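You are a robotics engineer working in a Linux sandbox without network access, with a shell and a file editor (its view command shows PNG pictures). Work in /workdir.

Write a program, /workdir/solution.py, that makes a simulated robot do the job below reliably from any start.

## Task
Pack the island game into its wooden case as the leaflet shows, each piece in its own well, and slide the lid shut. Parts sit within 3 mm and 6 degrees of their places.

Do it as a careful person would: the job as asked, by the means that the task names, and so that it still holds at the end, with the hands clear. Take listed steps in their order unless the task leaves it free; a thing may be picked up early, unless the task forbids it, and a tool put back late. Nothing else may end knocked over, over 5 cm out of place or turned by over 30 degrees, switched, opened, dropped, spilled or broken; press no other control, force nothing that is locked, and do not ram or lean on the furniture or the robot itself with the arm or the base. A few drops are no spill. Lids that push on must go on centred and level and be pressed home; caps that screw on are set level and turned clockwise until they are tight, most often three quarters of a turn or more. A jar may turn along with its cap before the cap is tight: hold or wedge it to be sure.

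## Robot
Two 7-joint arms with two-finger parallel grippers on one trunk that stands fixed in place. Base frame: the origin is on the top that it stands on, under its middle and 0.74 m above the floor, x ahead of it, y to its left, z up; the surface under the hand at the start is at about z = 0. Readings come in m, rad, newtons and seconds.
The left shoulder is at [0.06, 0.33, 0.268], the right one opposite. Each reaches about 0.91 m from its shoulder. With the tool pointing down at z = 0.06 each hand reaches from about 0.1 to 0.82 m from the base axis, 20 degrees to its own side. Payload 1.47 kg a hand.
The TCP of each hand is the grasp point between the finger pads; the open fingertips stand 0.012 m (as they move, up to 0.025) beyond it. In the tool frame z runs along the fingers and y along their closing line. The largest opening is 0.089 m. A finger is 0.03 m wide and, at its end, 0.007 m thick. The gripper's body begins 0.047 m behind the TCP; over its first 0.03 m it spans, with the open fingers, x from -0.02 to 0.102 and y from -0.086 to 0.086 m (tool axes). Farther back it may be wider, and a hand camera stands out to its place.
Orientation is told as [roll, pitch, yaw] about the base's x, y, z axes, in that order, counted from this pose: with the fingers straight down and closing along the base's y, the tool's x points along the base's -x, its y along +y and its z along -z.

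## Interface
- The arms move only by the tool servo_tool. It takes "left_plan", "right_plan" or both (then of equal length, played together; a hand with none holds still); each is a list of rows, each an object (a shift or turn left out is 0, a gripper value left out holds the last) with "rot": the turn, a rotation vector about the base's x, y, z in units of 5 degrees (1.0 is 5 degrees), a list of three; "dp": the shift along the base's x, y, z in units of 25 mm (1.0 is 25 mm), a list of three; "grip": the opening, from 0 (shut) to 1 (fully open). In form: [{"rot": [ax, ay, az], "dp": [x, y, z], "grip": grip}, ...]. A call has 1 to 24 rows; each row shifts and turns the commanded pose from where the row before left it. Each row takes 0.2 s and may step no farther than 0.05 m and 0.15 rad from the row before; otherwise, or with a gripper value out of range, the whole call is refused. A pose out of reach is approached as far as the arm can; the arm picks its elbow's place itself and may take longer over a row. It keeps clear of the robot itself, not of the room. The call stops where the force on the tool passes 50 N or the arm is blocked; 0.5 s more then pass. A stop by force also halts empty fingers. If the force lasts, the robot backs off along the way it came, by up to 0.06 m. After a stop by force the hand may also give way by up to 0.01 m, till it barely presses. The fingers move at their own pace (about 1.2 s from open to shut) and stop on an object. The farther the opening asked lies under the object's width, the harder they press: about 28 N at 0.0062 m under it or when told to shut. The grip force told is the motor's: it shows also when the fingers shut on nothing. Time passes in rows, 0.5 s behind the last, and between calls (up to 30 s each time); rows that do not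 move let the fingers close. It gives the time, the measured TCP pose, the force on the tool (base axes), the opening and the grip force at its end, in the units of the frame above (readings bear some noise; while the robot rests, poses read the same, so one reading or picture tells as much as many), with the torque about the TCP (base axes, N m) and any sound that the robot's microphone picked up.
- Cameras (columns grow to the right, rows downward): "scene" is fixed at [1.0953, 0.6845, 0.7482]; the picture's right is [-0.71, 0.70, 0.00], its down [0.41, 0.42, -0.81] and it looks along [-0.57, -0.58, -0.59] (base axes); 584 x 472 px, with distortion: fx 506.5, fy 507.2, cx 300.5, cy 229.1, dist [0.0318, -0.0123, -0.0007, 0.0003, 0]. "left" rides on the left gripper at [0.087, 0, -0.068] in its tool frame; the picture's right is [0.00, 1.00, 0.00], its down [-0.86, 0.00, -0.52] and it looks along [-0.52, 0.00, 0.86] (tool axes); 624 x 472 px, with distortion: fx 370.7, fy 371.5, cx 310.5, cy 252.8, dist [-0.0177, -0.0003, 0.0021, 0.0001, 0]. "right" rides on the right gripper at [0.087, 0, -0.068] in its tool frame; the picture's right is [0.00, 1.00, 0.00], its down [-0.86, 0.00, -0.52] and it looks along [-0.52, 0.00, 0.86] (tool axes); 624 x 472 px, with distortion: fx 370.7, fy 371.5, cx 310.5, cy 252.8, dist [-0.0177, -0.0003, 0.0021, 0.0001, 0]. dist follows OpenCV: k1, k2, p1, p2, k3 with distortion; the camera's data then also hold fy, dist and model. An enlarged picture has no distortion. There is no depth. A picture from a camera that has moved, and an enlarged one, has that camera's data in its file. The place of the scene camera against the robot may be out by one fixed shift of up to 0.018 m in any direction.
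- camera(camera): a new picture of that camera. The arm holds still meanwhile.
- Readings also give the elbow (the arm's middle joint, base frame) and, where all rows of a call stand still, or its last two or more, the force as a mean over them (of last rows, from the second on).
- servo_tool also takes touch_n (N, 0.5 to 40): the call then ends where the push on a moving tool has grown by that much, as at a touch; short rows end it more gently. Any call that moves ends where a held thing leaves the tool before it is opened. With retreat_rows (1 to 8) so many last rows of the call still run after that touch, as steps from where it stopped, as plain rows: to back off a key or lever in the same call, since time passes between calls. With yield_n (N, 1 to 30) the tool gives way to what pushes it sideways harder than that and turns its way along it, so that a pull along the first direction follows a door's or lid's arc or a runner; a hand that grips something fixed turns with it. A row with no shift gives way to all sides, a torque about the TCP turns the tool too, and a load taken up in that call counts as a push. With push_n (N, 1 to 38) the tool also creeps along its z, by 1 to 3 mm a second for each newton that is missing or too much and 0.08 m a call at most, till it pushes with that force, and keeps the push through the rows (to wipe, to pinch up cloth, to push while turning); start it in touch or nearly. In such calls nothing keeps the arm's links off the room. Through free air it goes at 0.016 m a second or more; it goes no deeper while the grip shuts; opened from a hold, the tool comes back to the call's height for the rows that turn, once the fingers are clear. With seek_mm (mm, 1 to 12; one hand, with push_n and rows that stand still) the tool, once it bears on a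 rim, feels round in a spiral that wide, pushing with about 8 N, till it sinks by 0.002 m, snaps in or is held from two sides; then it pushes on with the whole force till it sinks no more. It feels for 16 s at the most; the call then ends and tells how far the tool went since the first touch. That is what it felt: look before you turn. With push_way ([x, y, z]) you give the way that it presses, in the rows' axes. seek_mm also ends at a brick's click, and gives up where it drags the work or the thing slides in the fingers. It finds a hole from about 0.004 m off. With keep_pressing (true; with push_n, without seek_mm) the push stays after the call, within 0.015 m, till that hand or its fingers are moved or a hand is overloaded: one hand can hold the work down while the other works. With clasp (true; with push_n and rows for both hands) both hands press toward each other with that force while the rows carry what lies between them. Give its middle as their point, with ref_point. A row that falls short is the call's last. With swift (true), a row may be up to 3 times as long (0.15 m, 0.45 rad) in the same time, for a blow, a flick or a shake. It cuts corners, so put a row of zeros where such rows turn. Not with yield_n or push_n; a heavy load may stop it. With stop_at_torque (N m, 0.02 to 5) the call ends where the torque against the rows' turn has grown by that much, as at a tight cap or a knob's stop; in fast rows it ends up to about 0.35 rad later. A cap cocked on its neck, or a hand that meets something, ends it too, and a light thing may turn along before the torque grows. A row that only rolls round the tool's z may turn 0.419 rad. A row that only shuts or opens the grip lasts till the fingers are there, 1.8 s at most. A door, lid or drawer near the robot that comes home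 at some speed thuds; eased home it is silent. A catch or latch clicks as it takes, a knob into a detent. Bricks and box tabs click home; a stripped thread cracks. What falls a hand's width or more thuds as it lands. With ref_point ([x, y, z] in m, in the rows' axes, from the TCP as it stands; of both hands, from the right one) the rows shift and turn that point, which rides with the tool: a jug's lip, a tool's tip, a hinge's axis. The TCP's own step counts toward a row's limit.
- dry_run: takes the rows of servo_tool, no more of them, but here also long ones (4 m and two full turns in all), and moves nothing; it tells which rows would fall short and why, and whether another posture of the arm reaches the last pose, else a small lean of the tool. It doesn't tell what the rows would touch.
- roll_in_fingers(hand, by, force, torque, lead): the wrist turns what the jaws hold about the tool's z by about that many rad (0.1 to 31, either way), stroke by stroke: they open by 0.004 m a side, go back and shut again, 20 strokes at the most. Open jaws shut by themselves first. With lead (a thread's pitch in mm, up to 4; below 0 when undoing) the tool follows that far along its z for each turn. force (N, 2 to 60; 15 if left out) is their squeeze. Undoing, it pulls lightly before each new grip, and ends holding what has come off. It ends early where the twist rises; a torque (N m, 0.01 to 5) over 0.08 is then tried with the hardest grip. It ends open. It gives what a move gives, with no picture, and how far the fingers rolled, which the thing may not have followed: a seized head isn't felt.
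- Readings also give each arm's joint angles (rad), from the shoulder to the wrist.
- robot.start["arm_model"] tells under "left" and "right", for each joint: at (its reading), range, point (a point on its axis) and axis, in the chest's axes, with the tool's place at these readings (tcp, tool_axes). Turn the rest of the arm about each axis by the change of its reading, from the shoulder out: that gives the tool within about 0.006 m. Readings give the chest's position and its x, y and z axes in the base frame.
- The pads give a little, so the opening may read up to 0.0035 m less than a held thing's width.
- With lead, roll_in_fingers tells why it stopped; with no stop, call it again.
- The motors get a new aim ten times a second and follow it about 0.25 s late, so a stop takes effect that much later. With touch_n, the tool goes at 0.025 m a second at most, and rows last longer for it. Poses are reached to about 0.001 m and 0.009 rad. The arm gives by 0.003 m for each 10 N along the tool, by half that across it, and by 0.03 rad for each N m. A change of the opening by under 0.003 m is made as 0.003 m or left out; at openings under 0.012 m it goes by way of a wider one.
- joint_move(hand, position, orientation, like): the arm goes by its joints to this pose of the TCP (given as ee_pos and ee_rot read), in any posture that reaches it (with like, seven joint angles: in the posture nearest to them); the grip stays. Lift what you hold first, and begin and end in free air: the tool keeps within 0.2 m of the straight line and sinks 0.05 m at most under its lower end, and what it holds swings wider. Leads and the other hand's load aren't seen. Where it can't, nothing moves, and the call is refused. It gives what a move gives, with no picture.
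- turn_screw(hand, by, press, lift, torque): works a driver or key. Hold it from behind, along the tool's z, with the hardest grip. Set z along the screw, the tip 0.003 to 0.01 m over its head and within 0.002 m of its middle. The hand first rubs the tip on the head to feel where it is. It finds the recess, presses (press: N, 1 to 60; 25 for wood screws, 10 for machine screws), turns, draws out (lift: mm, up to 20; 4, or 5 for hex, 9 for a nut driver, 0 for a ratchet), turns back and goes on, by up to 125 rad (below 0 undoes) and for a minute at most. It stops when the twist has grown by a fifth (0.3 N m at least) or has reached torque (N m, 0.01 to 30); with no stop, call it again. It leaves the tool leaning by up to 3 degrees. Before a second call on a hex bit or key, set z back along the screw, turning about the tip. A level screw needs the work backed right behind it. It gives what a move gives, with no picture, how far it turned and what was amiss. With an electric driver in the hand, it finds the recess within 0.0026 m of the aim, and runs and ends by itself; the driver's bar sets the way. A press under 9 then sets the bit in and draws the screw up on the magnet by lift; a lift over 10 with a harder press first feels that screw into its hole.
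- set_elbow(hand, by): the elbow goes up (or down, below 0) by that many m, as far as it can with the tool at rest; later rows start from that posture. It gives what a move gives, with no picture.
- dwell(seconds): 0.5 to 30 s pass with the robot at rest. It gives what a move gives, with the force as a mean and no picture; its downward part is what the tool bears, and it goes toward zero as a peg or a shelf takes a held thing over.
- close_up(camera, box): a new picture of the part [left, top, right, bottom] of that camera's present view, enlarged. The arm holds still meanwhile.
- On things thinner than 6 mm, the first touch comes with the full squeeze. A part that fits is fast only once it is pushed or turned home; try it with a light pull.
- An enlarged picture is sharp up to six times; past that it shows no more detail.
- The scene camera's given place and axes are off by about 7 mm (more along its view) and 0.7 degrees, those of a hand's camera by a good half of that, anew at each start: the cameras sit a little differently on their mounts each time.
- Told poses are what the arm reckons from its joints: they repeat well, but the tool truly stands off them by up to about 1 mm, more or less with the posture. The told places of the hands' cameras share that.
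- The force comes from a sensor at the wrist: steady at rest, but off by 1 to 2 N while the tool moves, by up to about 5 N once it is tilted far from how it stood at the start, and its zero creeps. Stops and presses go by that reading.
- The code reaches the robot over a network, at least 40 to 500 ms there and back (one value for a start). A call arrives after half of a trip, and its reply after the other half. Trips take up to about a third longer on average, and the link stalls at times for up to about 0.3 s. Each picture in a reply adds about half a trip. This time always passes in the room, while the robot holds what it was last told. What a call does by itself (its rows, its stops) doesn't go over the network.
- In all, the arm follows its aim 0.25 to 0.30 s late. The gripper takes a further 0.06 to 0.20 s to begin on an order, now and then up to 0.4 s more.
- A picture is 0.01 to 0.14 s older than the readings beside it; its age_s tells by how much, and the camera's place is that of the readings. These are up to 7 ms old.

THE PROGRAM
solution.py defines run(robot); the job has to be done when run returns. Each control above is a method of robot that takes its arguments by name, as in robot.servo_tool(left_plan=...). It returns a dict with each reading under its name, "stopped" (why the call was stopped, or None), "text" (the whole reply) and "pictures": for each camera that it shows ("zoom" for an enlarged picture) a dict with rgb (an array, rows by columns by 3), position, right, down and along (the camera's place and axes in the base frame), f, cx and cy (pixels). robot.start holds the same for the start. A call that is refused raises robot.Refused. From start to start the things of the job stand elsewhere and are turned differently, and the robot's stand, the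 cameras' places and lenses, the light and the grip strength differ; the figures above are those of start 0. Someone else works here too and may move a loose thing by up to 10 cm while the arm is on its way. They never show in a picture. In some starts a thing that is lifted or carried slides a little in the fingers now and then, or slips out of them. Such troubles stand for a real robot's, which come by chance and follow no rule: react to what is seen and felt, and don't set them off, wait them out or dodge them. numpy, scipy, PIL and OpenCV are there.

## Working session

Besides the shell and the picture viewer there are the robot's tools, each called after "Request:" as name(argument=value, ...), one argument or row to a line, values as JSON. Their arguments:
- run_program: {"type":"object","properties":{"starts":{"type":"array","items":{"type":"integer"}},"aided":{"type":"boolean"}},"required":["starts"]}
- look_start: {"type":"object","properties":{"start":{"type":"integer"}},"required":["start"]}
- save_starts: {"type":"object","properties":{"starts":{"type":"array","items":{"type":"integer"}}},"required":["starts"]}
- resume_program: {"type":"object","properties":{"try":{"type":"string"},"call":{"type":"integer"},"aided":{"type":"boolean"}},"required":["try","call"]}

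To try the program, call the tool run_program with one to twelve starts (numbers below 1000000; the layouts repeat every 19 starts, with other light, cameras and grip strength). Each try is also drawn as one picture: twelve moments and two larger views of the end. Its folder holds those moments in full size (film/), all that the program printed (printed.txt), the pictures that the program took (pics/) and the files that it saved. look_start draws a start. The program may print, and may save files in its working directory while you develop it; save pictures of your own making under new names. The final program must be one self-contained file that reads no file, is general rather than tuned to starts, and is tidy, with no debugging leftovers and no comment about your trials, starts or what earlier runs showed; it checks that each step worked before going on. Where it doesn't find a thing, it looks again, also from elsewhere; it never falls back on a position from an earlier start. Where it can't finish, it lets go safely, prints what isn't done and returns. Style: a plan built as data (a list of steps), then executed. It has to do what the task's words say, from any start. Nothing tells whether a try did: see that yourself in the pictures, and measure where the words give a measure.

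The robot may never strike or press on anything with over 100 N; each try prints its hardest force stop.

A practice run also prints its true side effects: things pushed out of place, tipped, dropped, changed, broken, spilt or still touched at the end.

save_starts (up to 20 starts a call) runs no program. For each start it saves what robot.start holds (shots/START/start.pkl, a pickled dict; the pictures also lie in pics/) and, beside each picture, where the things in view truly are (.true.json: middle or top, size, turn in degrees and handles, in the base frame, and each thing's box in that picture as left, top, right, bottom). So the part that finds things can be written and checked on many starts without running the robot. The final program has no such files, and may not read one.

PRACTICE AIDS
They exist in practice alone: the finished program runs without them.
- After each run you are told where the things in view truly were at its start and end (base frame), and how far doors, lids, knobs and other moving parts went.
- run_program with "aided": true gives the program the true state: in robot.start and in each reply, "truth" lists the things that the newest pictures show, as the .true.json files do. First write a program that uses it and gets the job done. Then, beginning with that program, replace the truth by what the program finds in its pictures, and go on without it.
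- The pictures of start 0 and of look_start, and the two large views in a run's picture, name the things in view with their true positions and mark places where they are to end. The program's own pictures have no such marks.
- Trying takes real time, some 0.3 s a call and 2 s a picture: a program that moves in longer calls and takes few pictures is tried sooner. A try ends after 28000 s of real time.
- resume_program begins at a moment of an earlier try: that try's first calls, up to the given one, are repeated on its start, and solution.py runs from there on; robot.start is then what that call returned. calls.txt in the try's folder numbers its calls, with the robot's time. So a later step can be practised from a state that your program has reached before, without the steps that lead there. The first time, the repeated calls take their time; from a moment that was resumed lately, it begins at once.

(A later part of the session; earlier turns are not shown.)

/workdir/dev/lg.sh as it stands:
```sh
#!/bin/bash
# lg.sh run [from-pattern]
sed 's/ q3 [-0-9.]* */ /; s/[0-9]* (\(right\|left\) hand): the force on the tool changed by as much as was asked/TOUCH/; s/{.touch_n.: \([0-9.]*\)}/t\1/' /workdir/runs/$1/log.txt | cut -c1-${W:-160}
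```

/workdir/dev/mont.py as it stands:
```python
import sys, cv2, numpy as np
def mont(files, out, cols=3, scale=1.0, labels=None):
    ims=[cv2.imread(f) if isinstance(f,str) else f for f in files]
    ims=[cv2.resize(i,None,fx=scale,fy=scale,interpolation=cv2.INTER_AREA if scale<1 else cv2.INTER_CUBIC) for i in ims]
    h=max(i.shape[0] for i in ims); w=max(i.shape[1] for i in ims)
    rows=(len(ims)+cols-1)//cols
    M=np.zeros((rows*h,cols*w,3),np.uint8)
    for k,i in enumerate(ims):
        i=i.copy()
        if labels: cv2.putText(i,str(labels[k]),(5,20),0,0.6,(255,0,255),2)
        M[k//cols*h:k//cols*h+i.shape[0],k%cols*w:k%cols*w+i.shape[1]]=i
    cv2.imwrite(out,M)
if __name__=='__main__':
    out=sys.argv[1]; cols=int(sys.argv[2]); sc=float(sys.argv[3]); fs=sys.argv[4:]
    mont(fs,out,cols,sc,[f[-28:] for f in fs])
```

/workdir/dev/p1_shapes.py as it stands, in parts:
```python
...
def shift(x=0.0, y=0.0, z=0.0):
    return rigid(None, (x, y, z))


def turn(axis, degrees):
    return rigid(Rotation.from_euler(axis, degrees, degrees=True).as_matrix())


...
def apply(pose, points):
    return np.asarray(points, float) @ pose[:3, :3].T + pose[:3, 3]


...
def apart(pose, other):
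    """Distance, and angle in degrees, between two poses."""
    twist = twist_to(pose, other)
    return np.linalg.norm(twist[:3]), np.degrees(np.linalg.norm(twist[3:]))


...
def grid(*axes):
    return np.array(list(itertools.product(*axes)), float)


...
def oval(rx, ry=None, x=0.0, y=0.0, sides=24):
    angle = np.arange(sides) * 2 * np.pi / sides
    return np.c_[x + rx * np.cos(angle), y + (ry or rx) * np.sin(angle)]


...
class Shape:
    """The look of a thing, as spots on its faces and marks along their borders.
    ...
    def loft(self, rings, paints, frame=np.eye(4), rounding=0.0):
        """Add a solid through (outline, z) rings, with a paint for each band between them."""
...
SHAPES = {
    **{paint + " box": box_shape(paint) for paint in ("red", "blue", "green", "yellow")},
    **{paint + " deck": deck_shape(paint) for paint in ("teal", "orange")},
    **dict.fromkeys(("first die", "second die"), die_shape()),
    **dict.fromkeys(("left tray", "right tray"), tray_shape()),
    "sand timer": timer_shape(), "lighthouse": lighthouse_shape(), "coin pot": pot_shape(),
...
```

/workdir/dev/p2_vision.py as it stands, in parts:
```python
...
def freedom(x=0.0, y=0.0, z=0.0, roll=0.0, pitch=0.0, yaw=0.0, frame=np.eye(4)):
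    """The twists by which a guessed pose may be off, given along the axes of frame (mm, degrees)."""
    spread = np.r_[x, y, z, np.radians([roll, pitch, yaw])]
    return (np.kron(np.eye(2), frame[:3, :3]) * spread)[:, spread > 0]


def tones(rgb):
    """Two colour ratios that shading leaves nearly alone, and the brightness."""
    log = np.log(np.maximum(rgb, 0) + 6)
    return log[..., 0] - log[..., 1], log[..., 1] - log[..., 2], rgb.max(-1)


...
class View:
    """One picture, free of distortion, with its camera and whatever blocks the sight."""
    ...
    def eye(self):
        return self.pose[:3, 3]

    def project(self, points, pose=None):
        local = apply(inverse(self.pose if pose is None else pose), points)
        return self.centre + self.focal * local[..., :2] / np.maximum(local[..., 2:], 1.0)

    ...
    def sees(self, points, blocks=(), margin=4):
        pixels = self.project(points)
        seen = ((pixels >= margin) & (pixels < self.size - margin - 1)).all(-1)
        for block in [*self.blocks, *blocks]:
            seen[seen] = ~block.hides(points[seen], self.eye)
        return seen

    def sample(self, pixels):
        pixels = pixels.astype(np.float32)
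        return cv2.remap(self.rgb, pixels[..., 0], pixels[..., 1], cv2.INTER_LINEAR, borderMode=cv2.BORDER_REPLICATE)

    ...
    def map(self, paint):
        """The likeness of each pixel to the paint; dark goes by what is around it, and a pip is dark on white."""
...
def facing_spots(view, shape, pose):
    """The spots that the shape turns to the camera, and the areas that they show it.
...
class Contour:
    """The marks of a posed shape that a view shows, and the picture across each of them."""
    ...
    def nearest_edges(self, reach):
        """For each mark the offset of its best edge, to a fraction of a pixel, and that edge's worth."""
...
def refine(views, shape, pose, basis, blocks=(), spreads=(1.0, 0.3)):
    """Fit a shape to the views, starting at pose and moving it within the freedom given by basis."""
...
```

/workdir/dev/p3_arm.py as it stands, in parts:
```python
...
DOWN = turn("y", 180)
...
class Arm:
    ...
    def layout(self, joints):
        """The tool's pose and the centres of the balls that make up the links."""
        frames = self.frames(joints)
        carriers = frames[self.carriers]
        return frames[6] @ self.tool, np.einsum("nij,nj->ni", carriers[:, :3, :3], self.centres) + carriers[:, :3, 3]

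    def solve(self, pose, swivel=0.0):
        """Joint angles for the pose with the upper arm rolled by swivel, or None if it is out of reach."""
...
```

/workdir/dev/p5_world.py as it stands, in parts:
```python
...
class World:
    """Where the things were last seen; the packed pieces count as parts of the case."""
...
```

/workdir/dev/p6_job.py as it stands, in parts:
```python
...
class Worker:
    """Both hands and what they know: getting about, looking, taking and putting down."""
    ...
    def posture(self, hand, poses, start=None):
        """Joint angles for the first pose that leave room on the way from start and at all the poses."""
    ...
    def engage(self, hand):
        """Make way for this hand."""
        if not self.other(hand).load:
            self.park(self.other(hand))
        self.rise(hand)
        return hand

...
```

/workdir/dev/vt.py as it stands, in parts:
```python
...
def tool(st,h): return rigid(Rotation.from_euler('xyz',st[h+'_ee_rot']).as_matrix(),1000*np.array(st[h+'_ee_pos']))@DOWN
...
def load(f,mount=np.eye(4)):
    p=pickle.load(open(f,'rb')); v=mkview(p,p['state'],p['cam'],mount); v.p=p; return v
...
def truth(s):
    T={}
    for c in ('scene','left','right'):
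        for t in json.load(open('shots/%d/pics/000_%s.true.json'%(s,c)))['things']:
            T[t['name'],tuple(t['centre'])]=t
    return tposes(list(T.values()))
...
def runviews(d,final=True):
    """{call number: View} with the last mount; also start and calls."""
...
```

View /workdir/dev/m.png

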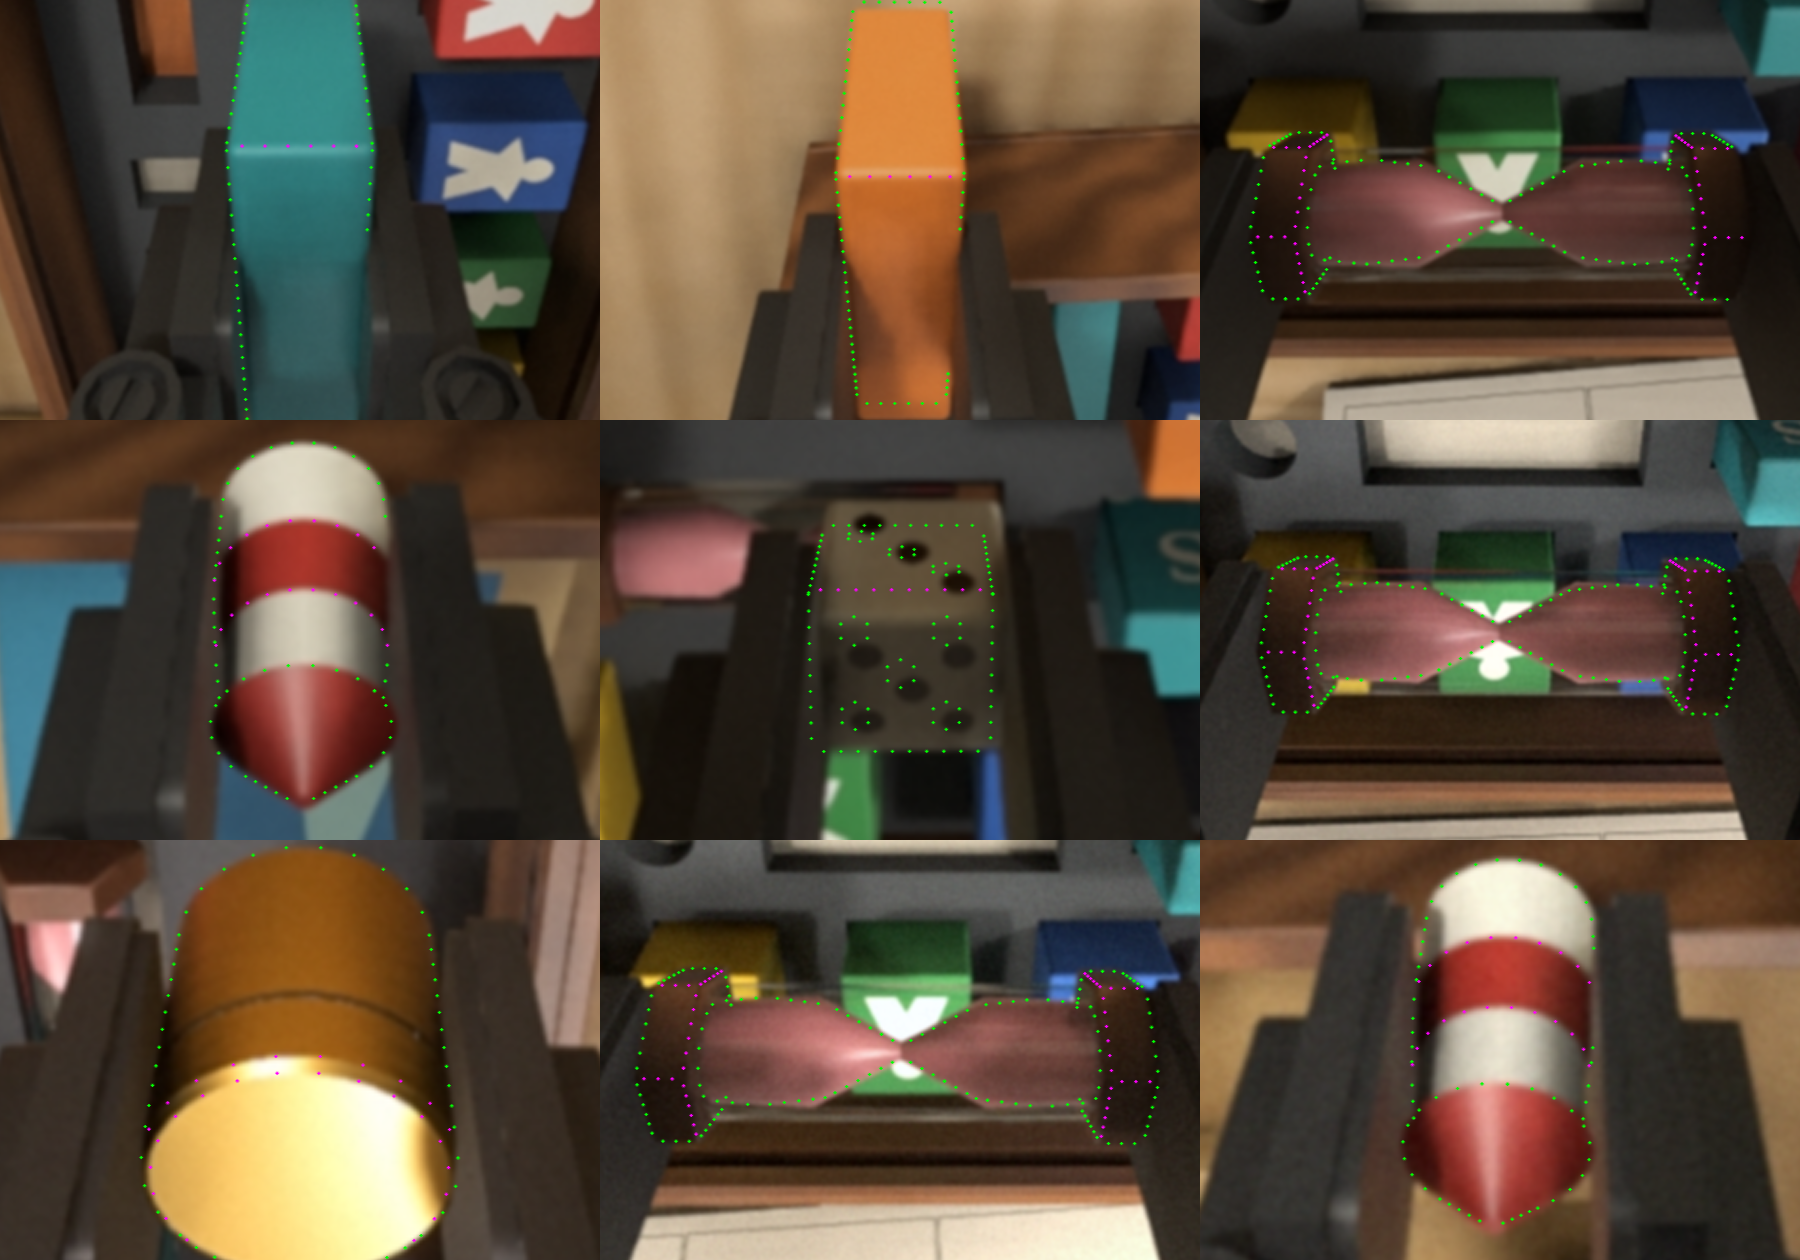

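```bash
cd /workdir
W=260 dev/lg.sh 013_start8 | sed -n 87,241p | grep -e 'detect second' -e '> inspect' -e '< inspect' | sed 's/\[(0.0 0.0.*\] =>/=>/' | cut -c1-150 | awk '!/^   /||/inspect/' | head -24; W=150 dev/lg.sh 013_start7 | grep -e 'detect leaflet' | head -n 6;  W=170 dev/lg.sh 013_start12 | grep -e 'refit case' -e solve_m | head -n 10
```

```text
  detect second die V30 => [(566.7 123.6 30.0 y-88.2 l0.0) e0.48 p0.30 s0.60 m0.42 (550.7 123.1 30.0 y-178.9 l0.0) e0.43 p0.36 s0.63 m0.40 (550.9 123.
  detect second die V32 => []
  detect second die V34 => []
  detect second die V36 => [(643.7 127.0 30.0 y88.5 l0.0) e0.34 p0.26 s1.00 m0.31]
  detect second die V39 => [(642.7 72.1 30.0 y-38.6 l90.0) e0.52 p0.72 s0.97 m0.59 (642.8 72.3 30.0 y52.3 l90.0) e0.49 p0.73 s0.97 m0.57 (642.8 72.2 3
  > inspect second die (642.7 72.1 30.0 y-38.6 l90.0)
  < inspect False
  detect second die V47 => [(429.9 -536.8 10.0 y-111.8 l180.0) e0.29 p0.78 s1.00 m0.46 (428.2 -545.7 10.0 y-89.9 l90.0) e0.25 p0.81 s1.00 m0.43 (428.5
  > inspect second die (429.9 -536.8 10.0 y68.2 l0.0)
  < inspect False
  detect second die V56 => []
  detect second die V59 => [(552.4 93.7 30.0 y-172.6 l90.0) e0.44 p0.77 s0.92 m0.55 (552.5 93.7 30.0 y-82.7 l90.0) e0.41 p0.78 s0.92 m0.53 (552.0 93.8
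  > inspect second die (552.4 93.7 30.0 y-172.6 l90.0)
  < inspect False
  detect second die V69 => [(407.2 -398.2 10.0 y127.3 l90.0) e0.42 p0.80 s1.00 m0.55 (401.5 -390.9 10.0 y136.7 l180.0) e0.33 p0.77 s1.00 m0.48 (406.1 
  > inspect second die (407.2 -398.2 10.0 y127.3 l90.0)
  < inspect False
  detect second die V78 => []
  detect second die V81 => [(600.6 121.7 30.0 y-0.3 l180.0) e0.34 p0.68 s1.00 m0.45 (600.6 121.4 30.0 y-90.7 l180.0) e0.33 p0.66 s1.00 m0.44 (600.6 12
  > inspect second die (600.6 121.7 30.0 y179.7 l0.0)
  < inspect False
  detect second die V91 => [(410.9 -673.0 10.0 y-103.4 l180.0) e0.56 p0.89 s1.00 m0.67 (408.8 -678.9 10.0 y-112.3 l90.0) e0.41 p0.88 s1.00 m0.56 (408.
  > inspect second die (410.9 -673.0 10.0 y76.6 l0.0)
  < inspect False
 detect leaflet V3 => [(157.7 14.6 -1.6 y100.6 l0.0) e0.38 p0.73 s0.92 m0.49 (109.8 182.2 5.4 y120.0 l0.0) e0.35 p0.71 s0.78 m0.47 (112.6 -27.0 2.2 y1
 detect leaflet V5 => [(201.8 0.6 -3.5 y69.4 l0.0) e0.36 p0.69 s0.88 m0.47 (131.0 167.9 -8.5 y89.9 l0.0) e0.36 p0.59 s0.82 m0.44 (132.9 24.0 -0.0 y12.
 detect leaflet V7 => [(111.0 -107.9 -3.2 y179.6 l0.0) e0.35 p0.64 s0.82 m0.45 (220.9 -168.4 0.5 y110.4 l0.0) e0.32 p0.59 s0.85 m0.41 (204.0 -113.2 1.
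 detect leaflet V9 => [(114.4 215.1 -1.1 y140.1 l0.0) e0.37 p0.64 s0.92 m0.46 (220.1 -8.3 -2.7 y60.2 l0.0) e0.34 p0.60 s0.95 m0.42 (217.7 -9.9 -1.2 y1
 detect leaflet V11 => [(223.6 -67.4 10.9 y107.5 l0.0) e0.36 p0.59 s0.81 m0.44 (188.2 75.6 -0.6 y130.9 l0.0) e0.32 p0.58 s0.96 m0.41 (171.5 -206.7 4.7
 detect leaflet V13 => [(162.4 15.1 -0.1 y99.0 l0.0) e0.36 p0.70 s0.91 m0.48 (116.5 -0.8 1.7 y12.0 l0.0) e0.34 p0.59 s0.97 m0.42 (131.0 -107.7 5.5 y91
 refit case [V7] (525.7 -10.2 3.1 y102.3 l0.0) 6.00 False => (521.1 -14.5 3.1 y102.3 l0.3) e0.97 p0.98 s0.99 m0.97
 refit case [V9] (525.7 -10.2 3.1 y102.3 l0.0) 6.00 False => (521.4 -5.1 3.4 y102.3 l0.2) e0.95 p0.94 s1.00 m0.95
 refit case [V11] (525.7 -10.2 3.1 y102.3 l0.0) 6.00 False => (528.4 -15.2 -0.1 y101.6 l1.8) e0.26 p0.27 s0.81 m0.26
 refit case [V11] (586.4 -10.9 3.6 y101.9 l0.0) 3.00 False => (586.5 -10.9 3.8 y101.9 l0.3) e0.98 p0.98 s0.58 m0.98
 refit case [V13] (586.4 -10.9 3.6 y101.9 l0.0) 6.00 False => (588.8 -15.5 2.7 y102.8 l1.3) e0.38 p0.56 s0.80 m0.44
 refit case [V13] (609.1 -11.4 3.4 y102.3 l0.0) 3.00 False => (609.4 -11.3 3.9 y102.4 l0.3) e0.92 p0.95 s0.78 m0.93
 solve_mount => (array([-11.22, 170.02,  55.17,  30.45,   0.15,   9.35]), '[(526.3 -14.7 0.0 y94.0 l0.0) 19.86]')
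 refit case [V15] (526.3 -14.7 0.0 y94.0 l0.0) 6.00 False => (520.9 -19.3 -4.8 y99.2 l3.9) e0.19 p0.15 s1.00 m0.18
 refit case [V15] (605.5 -15.5 3.4 y102.4 l0.0) 3.00 False => (605.6 -15.6 3.6 y102.4 l0.3) e0.94 p0.98 s0.89 m0.95
 refit case [V17] (605.5 -15.5 3.4 y102.4 l0.0) 6.00 False => (606.1 -6.1 3.5 y102.3 l0.1) e0.95 p0.95 s1.00 m0.95
```

```bash
cd /workdir && cat > dev/t26.py <<'E'
from vt import *
V,start,calls=runviews('runs/013_start8'); T=truth(8); ims=[]
for n in (30,32,34,36):
    v=V[n]; c=v.project(T['second die'][None,:3,3])[0].astype(int); sl=np.s_[c[1]-30:c[1]+30,c[0]-30:c[0]+30]
    row=[v.rgb[sl][:,:,::-1].clip(0,255)]+[np.dstack([255*v.map(k)[sl]]*3) for k in ('dark','white')]
    ims.append(cv2.resize(np.hstack(row).astype('u1'),(624,208),interpolation=cv2.INTER_NEAREST)); print(np.round(tones(cv2.dilate(v.rgb,np.ones((5,5)))[c[1],c[0]]),2),v.snap['hands']['left'][1])
V7,_,_=runviews('runs/013_start7')
cv2.imwrite('dev/m.png',np.vstack([np.hstack(ims[:2]),np.hstack(ims[2:]),np.hstack([V[32].rgb[:,:,::-1].clip(0,255),V7[3].rgb[:,:,::-1].clip(0,255)]).astype('u1')]))
E
python3 dev/t26.py
```

```text
[  0.13  -0.03 290.72] [1.14433288 1.         1.029739  ]
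[  0.13  -0.03 292.  ] [1.14433288 1.         1.029739  ]
[  0.13  -0.03 292.04] [1.14433288 1.         1.029739  ]
[  0.13  -0.03 291.96] [1.14433288 1.         1.029739  ]
```

View /workdir/dev/m.png

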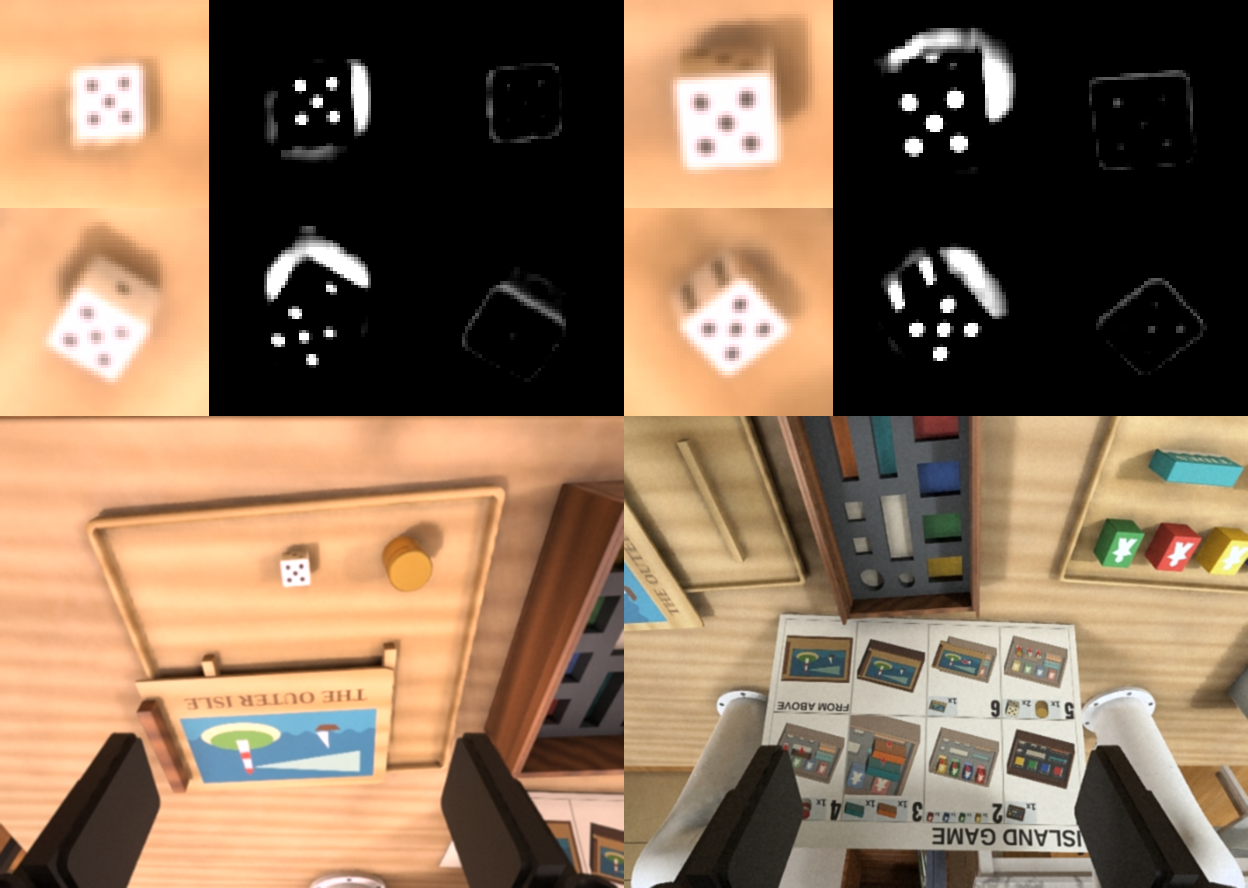

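```bash
cd /workdir && cat > dev/t27.py <<'E'
from vt import *
for d in sorted(glob.glob('runs/01[23]_*')):
    s=int(d.split('start')[1]); V,start,calls=runviews(d); T=truth(s)
    for h in ('right','left'):
        g=calls[-1][3]['hands'][h][1]; G=[];Wd=[];Wh=[]
        vs=[v for n,v in V.items() if v.h==h and 'case' in v.snap['poses'] and not v.snap['hands'][h][2] and n<120 and v.sees(apply(v.snap['poses']['case'],[(0,0,20.)]),(),120)[0]][:4]
        for v in vs:
            p=v.snap['poses']['case']; sp,a=facing_spots(v,SHAPES['case'],p); P=apply(p,sp['at']); ok=v.sees(P)
            c=v.sample(v.project(P)[None])[0]/g
            G.append(c[ok&(sp['paint']=='grey')]); Wh.append(c[ok&(sp['paint']=='white')])
        if vs: print(s,h[0],'woodgain',np.log(g[[0,2]]).round(2),'grey',np.round(tones(np.median(np.vstack(G),0)),2),'white',np.round(tones(np.median(np.vstack(Wh),0)),2))
E
python3 dev/t27.py
```

```text
1 r woodgain [-0.03 -0.  ] grey [ 0.06  0.04 76.58] white [  0.1    0.11 114.3 ]
1 l woodgain [0.04 0.02] grey [ 0.03  0.05 75.86] white [  0.09   0.14 175.25]
4 r woodgain [-0.03  0.03] grey [ 0.03  0.07 71.5 ] white [  0.1    0.17 142.37]
4 l woodgain [0.02 0.  ] grey [-0.02  0.04 90.84] white [  0.05   0.13 188.74]
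0 r woodgain [-0.02  0.03] grey [ 0.02  0.09 82.9 ] white [  0.12   0.14 136.54]
0 l woodgain [0.08 0.01] grey [-0.06  0.02 73.96] white [  0.02   0.13 159.85]
10 r woodgain [ 0.03 -0.06] grey [-0.01 -0.   90.3 ] white [  0.03   0.1  164.85]
10 l woodgain [ 0.04 -0.03] grey [ 0.01  0.01 85.76] white [  0.07   0.12 163.43]
11 r woodgain [ 0.01 -0.01] grey [-0.    0.01 70.18] white [  0.06   0.1  138.52]
11 l woodgain [0.03 0.  ] grey [ 0.03  0.04 88.61] white [  0.08   0.13 179.71]
12 r woodgain [0.01 0.02] grey [-0.02  0.07 82.06] white [ -0.02   0.09 102.37]
12 l woodgain [0.02 0.05] grey [ 0.01  0.06 88.1 ] white [  0.07   0.16 177.24]
13 r woodgain [-0.02  0.02] grey [ 0.05  0.06 59.21] white [ 0.05  0.08 69.33]
13 l woodgain [ 0.06 -0.04] grey [-0.02  0.   76.69] white [  0.04   0.05 106.55]
2 r woodgain [-0.1   0.09] grey [ 0.1   0.1  62.62] white [  0.16   0.23 108.17]
2 l woodgain [-0.03  0.05] grey [ 0.09  0.08 72.1 ] white [  0.11   0.17 133.01]
3 r woodgain [-0.    0.04] grey [ 0.03  0.09 81.96] white [  0.07   0.19 141.36]
3 l woodgain [0.   0.02] grey [ 0.01  0.05 82.94] white [  0.08   0.18 150.91]
5 r woodgain [ 0.06 -0.03] grey [-0.07 -0.01 61.49] white [  0.     0.07 100.54]
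5 l woodgain [0.   0.04] grey [ 0.05  0.07 72.46] white [  0.11   0.18 140.41]
6 r woodgain [-0.    0.01] grey [ 0.03  0.05 80.76] white [  0.09   0.16 138.51]
6 l woodgain [-0.01 -0.02] grey [ 0.04  0.03 83.5 ] white [  0.1    0.11 116.26]
7 r woodgain [-0.02  0.05] grey [-0.    0.05 69.28] white [  0.07   0.16 127.81]
7 l woodgain [0.02 0.02] grey [-0.02  0.03 74.64] white [  0.04   0.14 148.02]
8 r woodgain [-0.01  0.03] grey [ 0.02  0.07 73.16] white [  0.08   0.18 132.11]
8 l woodgain [0.13 0.03] grey [ 0.01  0.05 77.96] white [  0.05   0.14 146.03]
9 r woodgain [-0.02  0.04] grey [-0.01  0.06 86.09] white [  0.05   0.13 167.69]
9 l woodgain [-0.01  0.06] grey [-0.    0.06 69.61] white [  0.06   0.16 137.92]
```

```bash
cd /workdir && cat > dev/t23.py <<'E'
from vt import *
for d in sorted(glob.glob('runs/01[23]_*')):
    s=int(d.split('start')[1]); V,start,calls=runviews(d); T=truth(s); W=World()
    n=min(V); v=View(calls[n-1][2]['pictures']['right'],blocks=V[n].blocks); t=time.time()
    F=[refine([v],SHAPES['leaflet'],shift(x,y)@turn('z',yaw),freedom(15,15,6,1,1,5)) for x,y,yaw in grid((200,250),range(-120,121,40),(83,97))]
    F.sort(key=merit,reverse=True)
    print(d,n,'%.1fs'%(time.time()-t),sum(f.edges>.72 for f in F),['%.0f:%.2f'%(apart(f.pose,T['leaflet'])[0],f.edges) for f in F[:1]],max(f.edges for f in F if apart(f.pose,T['leaflet'])[0]>25).round(2))
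E
python3 dev/t23.py
```

```text
runs/012_start1 3 2.1s 8 ['12:0.96'] 0.48
runs/012_start4 3 1.6s 9 ['9:0.97'] 0.47
runs/013_start0 3 1.3s 8 ['7:0.97'] 0.47
runs/013_start10 3 1.5s 8 ['2:0.98'] 0.49
runs/013_start11 3 2.1s 10 ['4:0.97'] 0.46
runs/013_start12 3 1.6s 6 ['7:0.98'] 0.47
runs/013_start13 3 3.3s 8 ['8:0.99'] 0.48
runs/013_start2 3 2.0s 8 ['8:0.98'] 0.5
runs/013_start3 3 3.2s 7 ['5:0.99'] 0.44
runs/013_start5 3 1.5s 8 ['9:0.97'] 0.49
runs/013_start6 3 1.6s 7 ['5:0.98'] 0.46
runs/013_start7 3 1.6s 8 ['6:0.97'] 0.53
runs/013_start8 3 2.6s 6 ['5:0.97'] 0.44
runs/013_start9 3 3.1s 8 ['6:0.97'] 0.49
```

```bash
cd /workdir && cat > dev/t28.py <<'E'
from vt import *
D={}
for d in sorted(glob.glob('runs/01[23]_*')):
    V,start,calls=runviews(d)
    for n,v in V.items():
        L=v.snap['hands'][v.h][2]
        if L and L[0] in('lighthouse','coin pot','sand timer') and n-4 in V and not V[n-4].snap['hands'][v.h][2]:
            u=V[n-4]; D.setdefault(L[0],[]).append((u,v.snap['hands'][v.h][2][3]))
            if calls[n-2][2][v.h+'_grasp_force']>5 and 'start11' not in d: D[L[0]].append((v,v.tool@L[1]))
            if n-10 in V: D[L[0]].append((V[n-10],L[3]))
def light(p):
    prof=[(p[0],0),(p[1],p[2]),(p[3],p[4]),(p[5],p[6]),(p[7],p[6]+.2),(.6,p[8])]
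    sh=Shape((20,20,41),'red',3.5).loft([(oval(r),z-20.5) for r,z in prof],["chalk","red","chalk","red","red"])
    sh.marks=sh.marks[~np.isclose(sh.marks['at'][:,2]+20.5,p[6])&~np.isclose(sh.marks['at'][:,2]+20.5,p[8])]; sh.screens=SHAPES['lighthouse'].screens; return sh
def pot(p):
    return Shape((30,30,33),'gold',4.).loft([(oval(r),z-16.5) for r,z in [(p[0],0),(p[1],p[2]),(p[3],p[2]+p[4])]],['gold','gold'])
def timer(p):
    shape=Shape((75,27.7,24),"pink",3.5)
    for side in (0,180):
        frame=turn("z",side)@turn("y",90)@turn("z",90); cap=oval(p[0],sides=6)
        shape.loft([(cap,p[1]),(cap,37.5)],["walnut"],frame,p[2])
        shape.loft([(oval(r,sides=16),z) for r,z in ((p[3],0.1),(p[4],p[5]),(p[6],p[7]),(p[8],p[1]-.1))],["pink"]*3,frame)
    shape.screens=SHAPES['sand timer'].screens; shape.marks=shape.marks[abs(shape.marks["at"][:,0])>1]; return shape
for name,mk,p in (('lighthouse',light,[10,10,14,9.1,23.5,7.7,33,8.9,41]),('coin pot',pot,[15,15,32,14,1]),('sand timer',timer,[13.86,30.5,.7,1,7.3,12,8.5,22,7.7])):
    B=freedom(1,1,yaw=.5*(name=='sand timer'))
    data=[(v,refine([v],mk(p),q,B).pose) for v,q in D[name]]
    data=[(v,q) for v,q in data if refine([v],mk(p),q,B,spreads=()).edges>.5]
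    def cost(p):
        sh=mk(p); c=[]
        for v,q in data:
            f=refine([v],sh,q,B,spreads=()); C=Contour(v,sh,f.pose,()); o,w=C.nearest_edges(2); c.append(np.average(np.where(w>.1,np.minimum(abs(o),1.5),1.5),weights=C.weight))
        return np.mean(c)
    p=np.array(p,float); best=cost(p); print(name,len(data),best,flush=True)
    for step in (.4,.2,.1):
        for i in range(len(p)):
            for sg in (1,-1):
                ok=False
                while True:
                    q=p.copy(); q[i]+=sg*step; c=cost(q)
                    if c<best-.001: best,p,ok=c,q,True
                    else: break
                if ok: break
    print(best,p.round(2),np.mean([refine([v],mk(p),q,B,spreads=()).edges for v,q in data]),flush=True)
E
time python3 dev/t28.py
```

```text
lighthouse 41 0.7558448498457703
0.5011189604917516 [ 9.7  9.6 13.8  8.6 22.9  7.8 32.6  8.9 41.3] 0.8786300126158184
coin pot 37 0.6882250369081622
0.3843578868732177 [14.5 15.  31.4 14.1  1.1] 0.9503853752527097
sand timer 41 0.8202534731235367
0.6027442899553591 [13.86 29.4   1.6   1.5   8.   12.3   8.5  22.    8.  ] 0.8541345270050136
real	4m22.193s
user	4m12.752s
sys	0m4.307s
```

```bash
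cd /workdir && cat > dev/r5.py <<'E'
from vt import *
start,calls=pickle.load(open('runs/013_start7/calls.pkl','rb'))
class R: pass
r=R(); r.start=start; W=Worker(r); W.poses['leaflet']=truth(3)['leaflet']
W.left.readings.update(calls[-1][2])
for hand,pts in ((W.right,[(450,-250),(580,-380),(520,0)]),(W.left,[(610,250),(520,0)])):
  for p in pts:
    print(hand.name,p)
    for tilt in (-30,45,60):
        out=[]
        for yaw in range(0,360,30):
            T=shift(*p,15)@turn('z',yaw)@turn('y',tilt)@DOWN@shift(z=-24)
            j=W.posture(hand,[shift(z=80)@T,T])
            if j is None: out.append('   -'); continue
            j=hand.arm.solve(T,j[2]); b=hand.arm.layout(j)[1]
            out.append('%4.0f'%(b[:,2]-hand.arm.radii)[hand.arm.carriers<6].min())
        print('  %3d'%tilt,''.join(out),' camz %.0f'%apply(T,(104,0,-47))[2])
print(W.right.arm.limits)
# bars
V,_,calls=runviews('runs/013_start7'); T=truth(7)
v=[v for v in V.values() if v.h=='left' and v.eye[2]>400][0]
X,Y=np.meshgrid(np.arange(-160,160,.5),np.arange(160,-160,-.5))
im=v.sample(v.project(apply(T['left tray']@turn('z',-90),np.stack([X,Y,17+0*X],-1)))).clip(0,255).astype('u1')[:,:,::-1].copy()
cv2.imwrite('dev/m.png',im)
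E
python3 dev/r5.py
```

```text
right (450, -250)
  -30  194 194 194 194 194 194 194 194 194 194 194   -  camz 24
   45  151 151 151 151 151   -   - 151 151 151 151 151  camz 139
   60   95  95  95  95  95   -   -  95  95  95  95  95  camz 141
right (580, -380)
  -30  177 185 192 194 194 194 194 194 194 194 194 194  camz 24
   45    - 151 151 151 151 151  94 151 151 151 151   -  camz 139
   60    -   -  95  95  95  95  25  95  95  95  95   -  camz 141
right (520, 0)
  -30  194 189 175 185 194 194 194 194 194 194 194 194  camz 24
   45    -   -   - 151 151 151 151 151 151 151 151 151  camz 139
   60    -   -   -   -  95   -   -   -  95  95  95   -  camz 141
left (610, 250)
  -30  171 181 190 194 194 194 194 194 194 194 194 194  camz 24
   45    -   - 151 151 151 151 151 151 151 151 151   -  camz 139
   60    -   -  95  95  95  95  95  95  95  95   -   -  camz 141
left (520, 0)
  -30  179 188 194 194 194 194 194 194 194 194 194 167  camz 24
   45    - 151 151 151 151 151 151 151 151 151   -   -  camz 139
   60    -  95  95  95  95   -   -   -  95   -   -   -  camz 141
[[-3.05433  3.05433]
 [-2.02458  2.05949]
 [-3.05433  3.05433]
 [-0.05236  3.15905]
 [-3.05433  3.05433]
 [-1.65806  3.10669]
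 [-3.05433  3.05433]]
```

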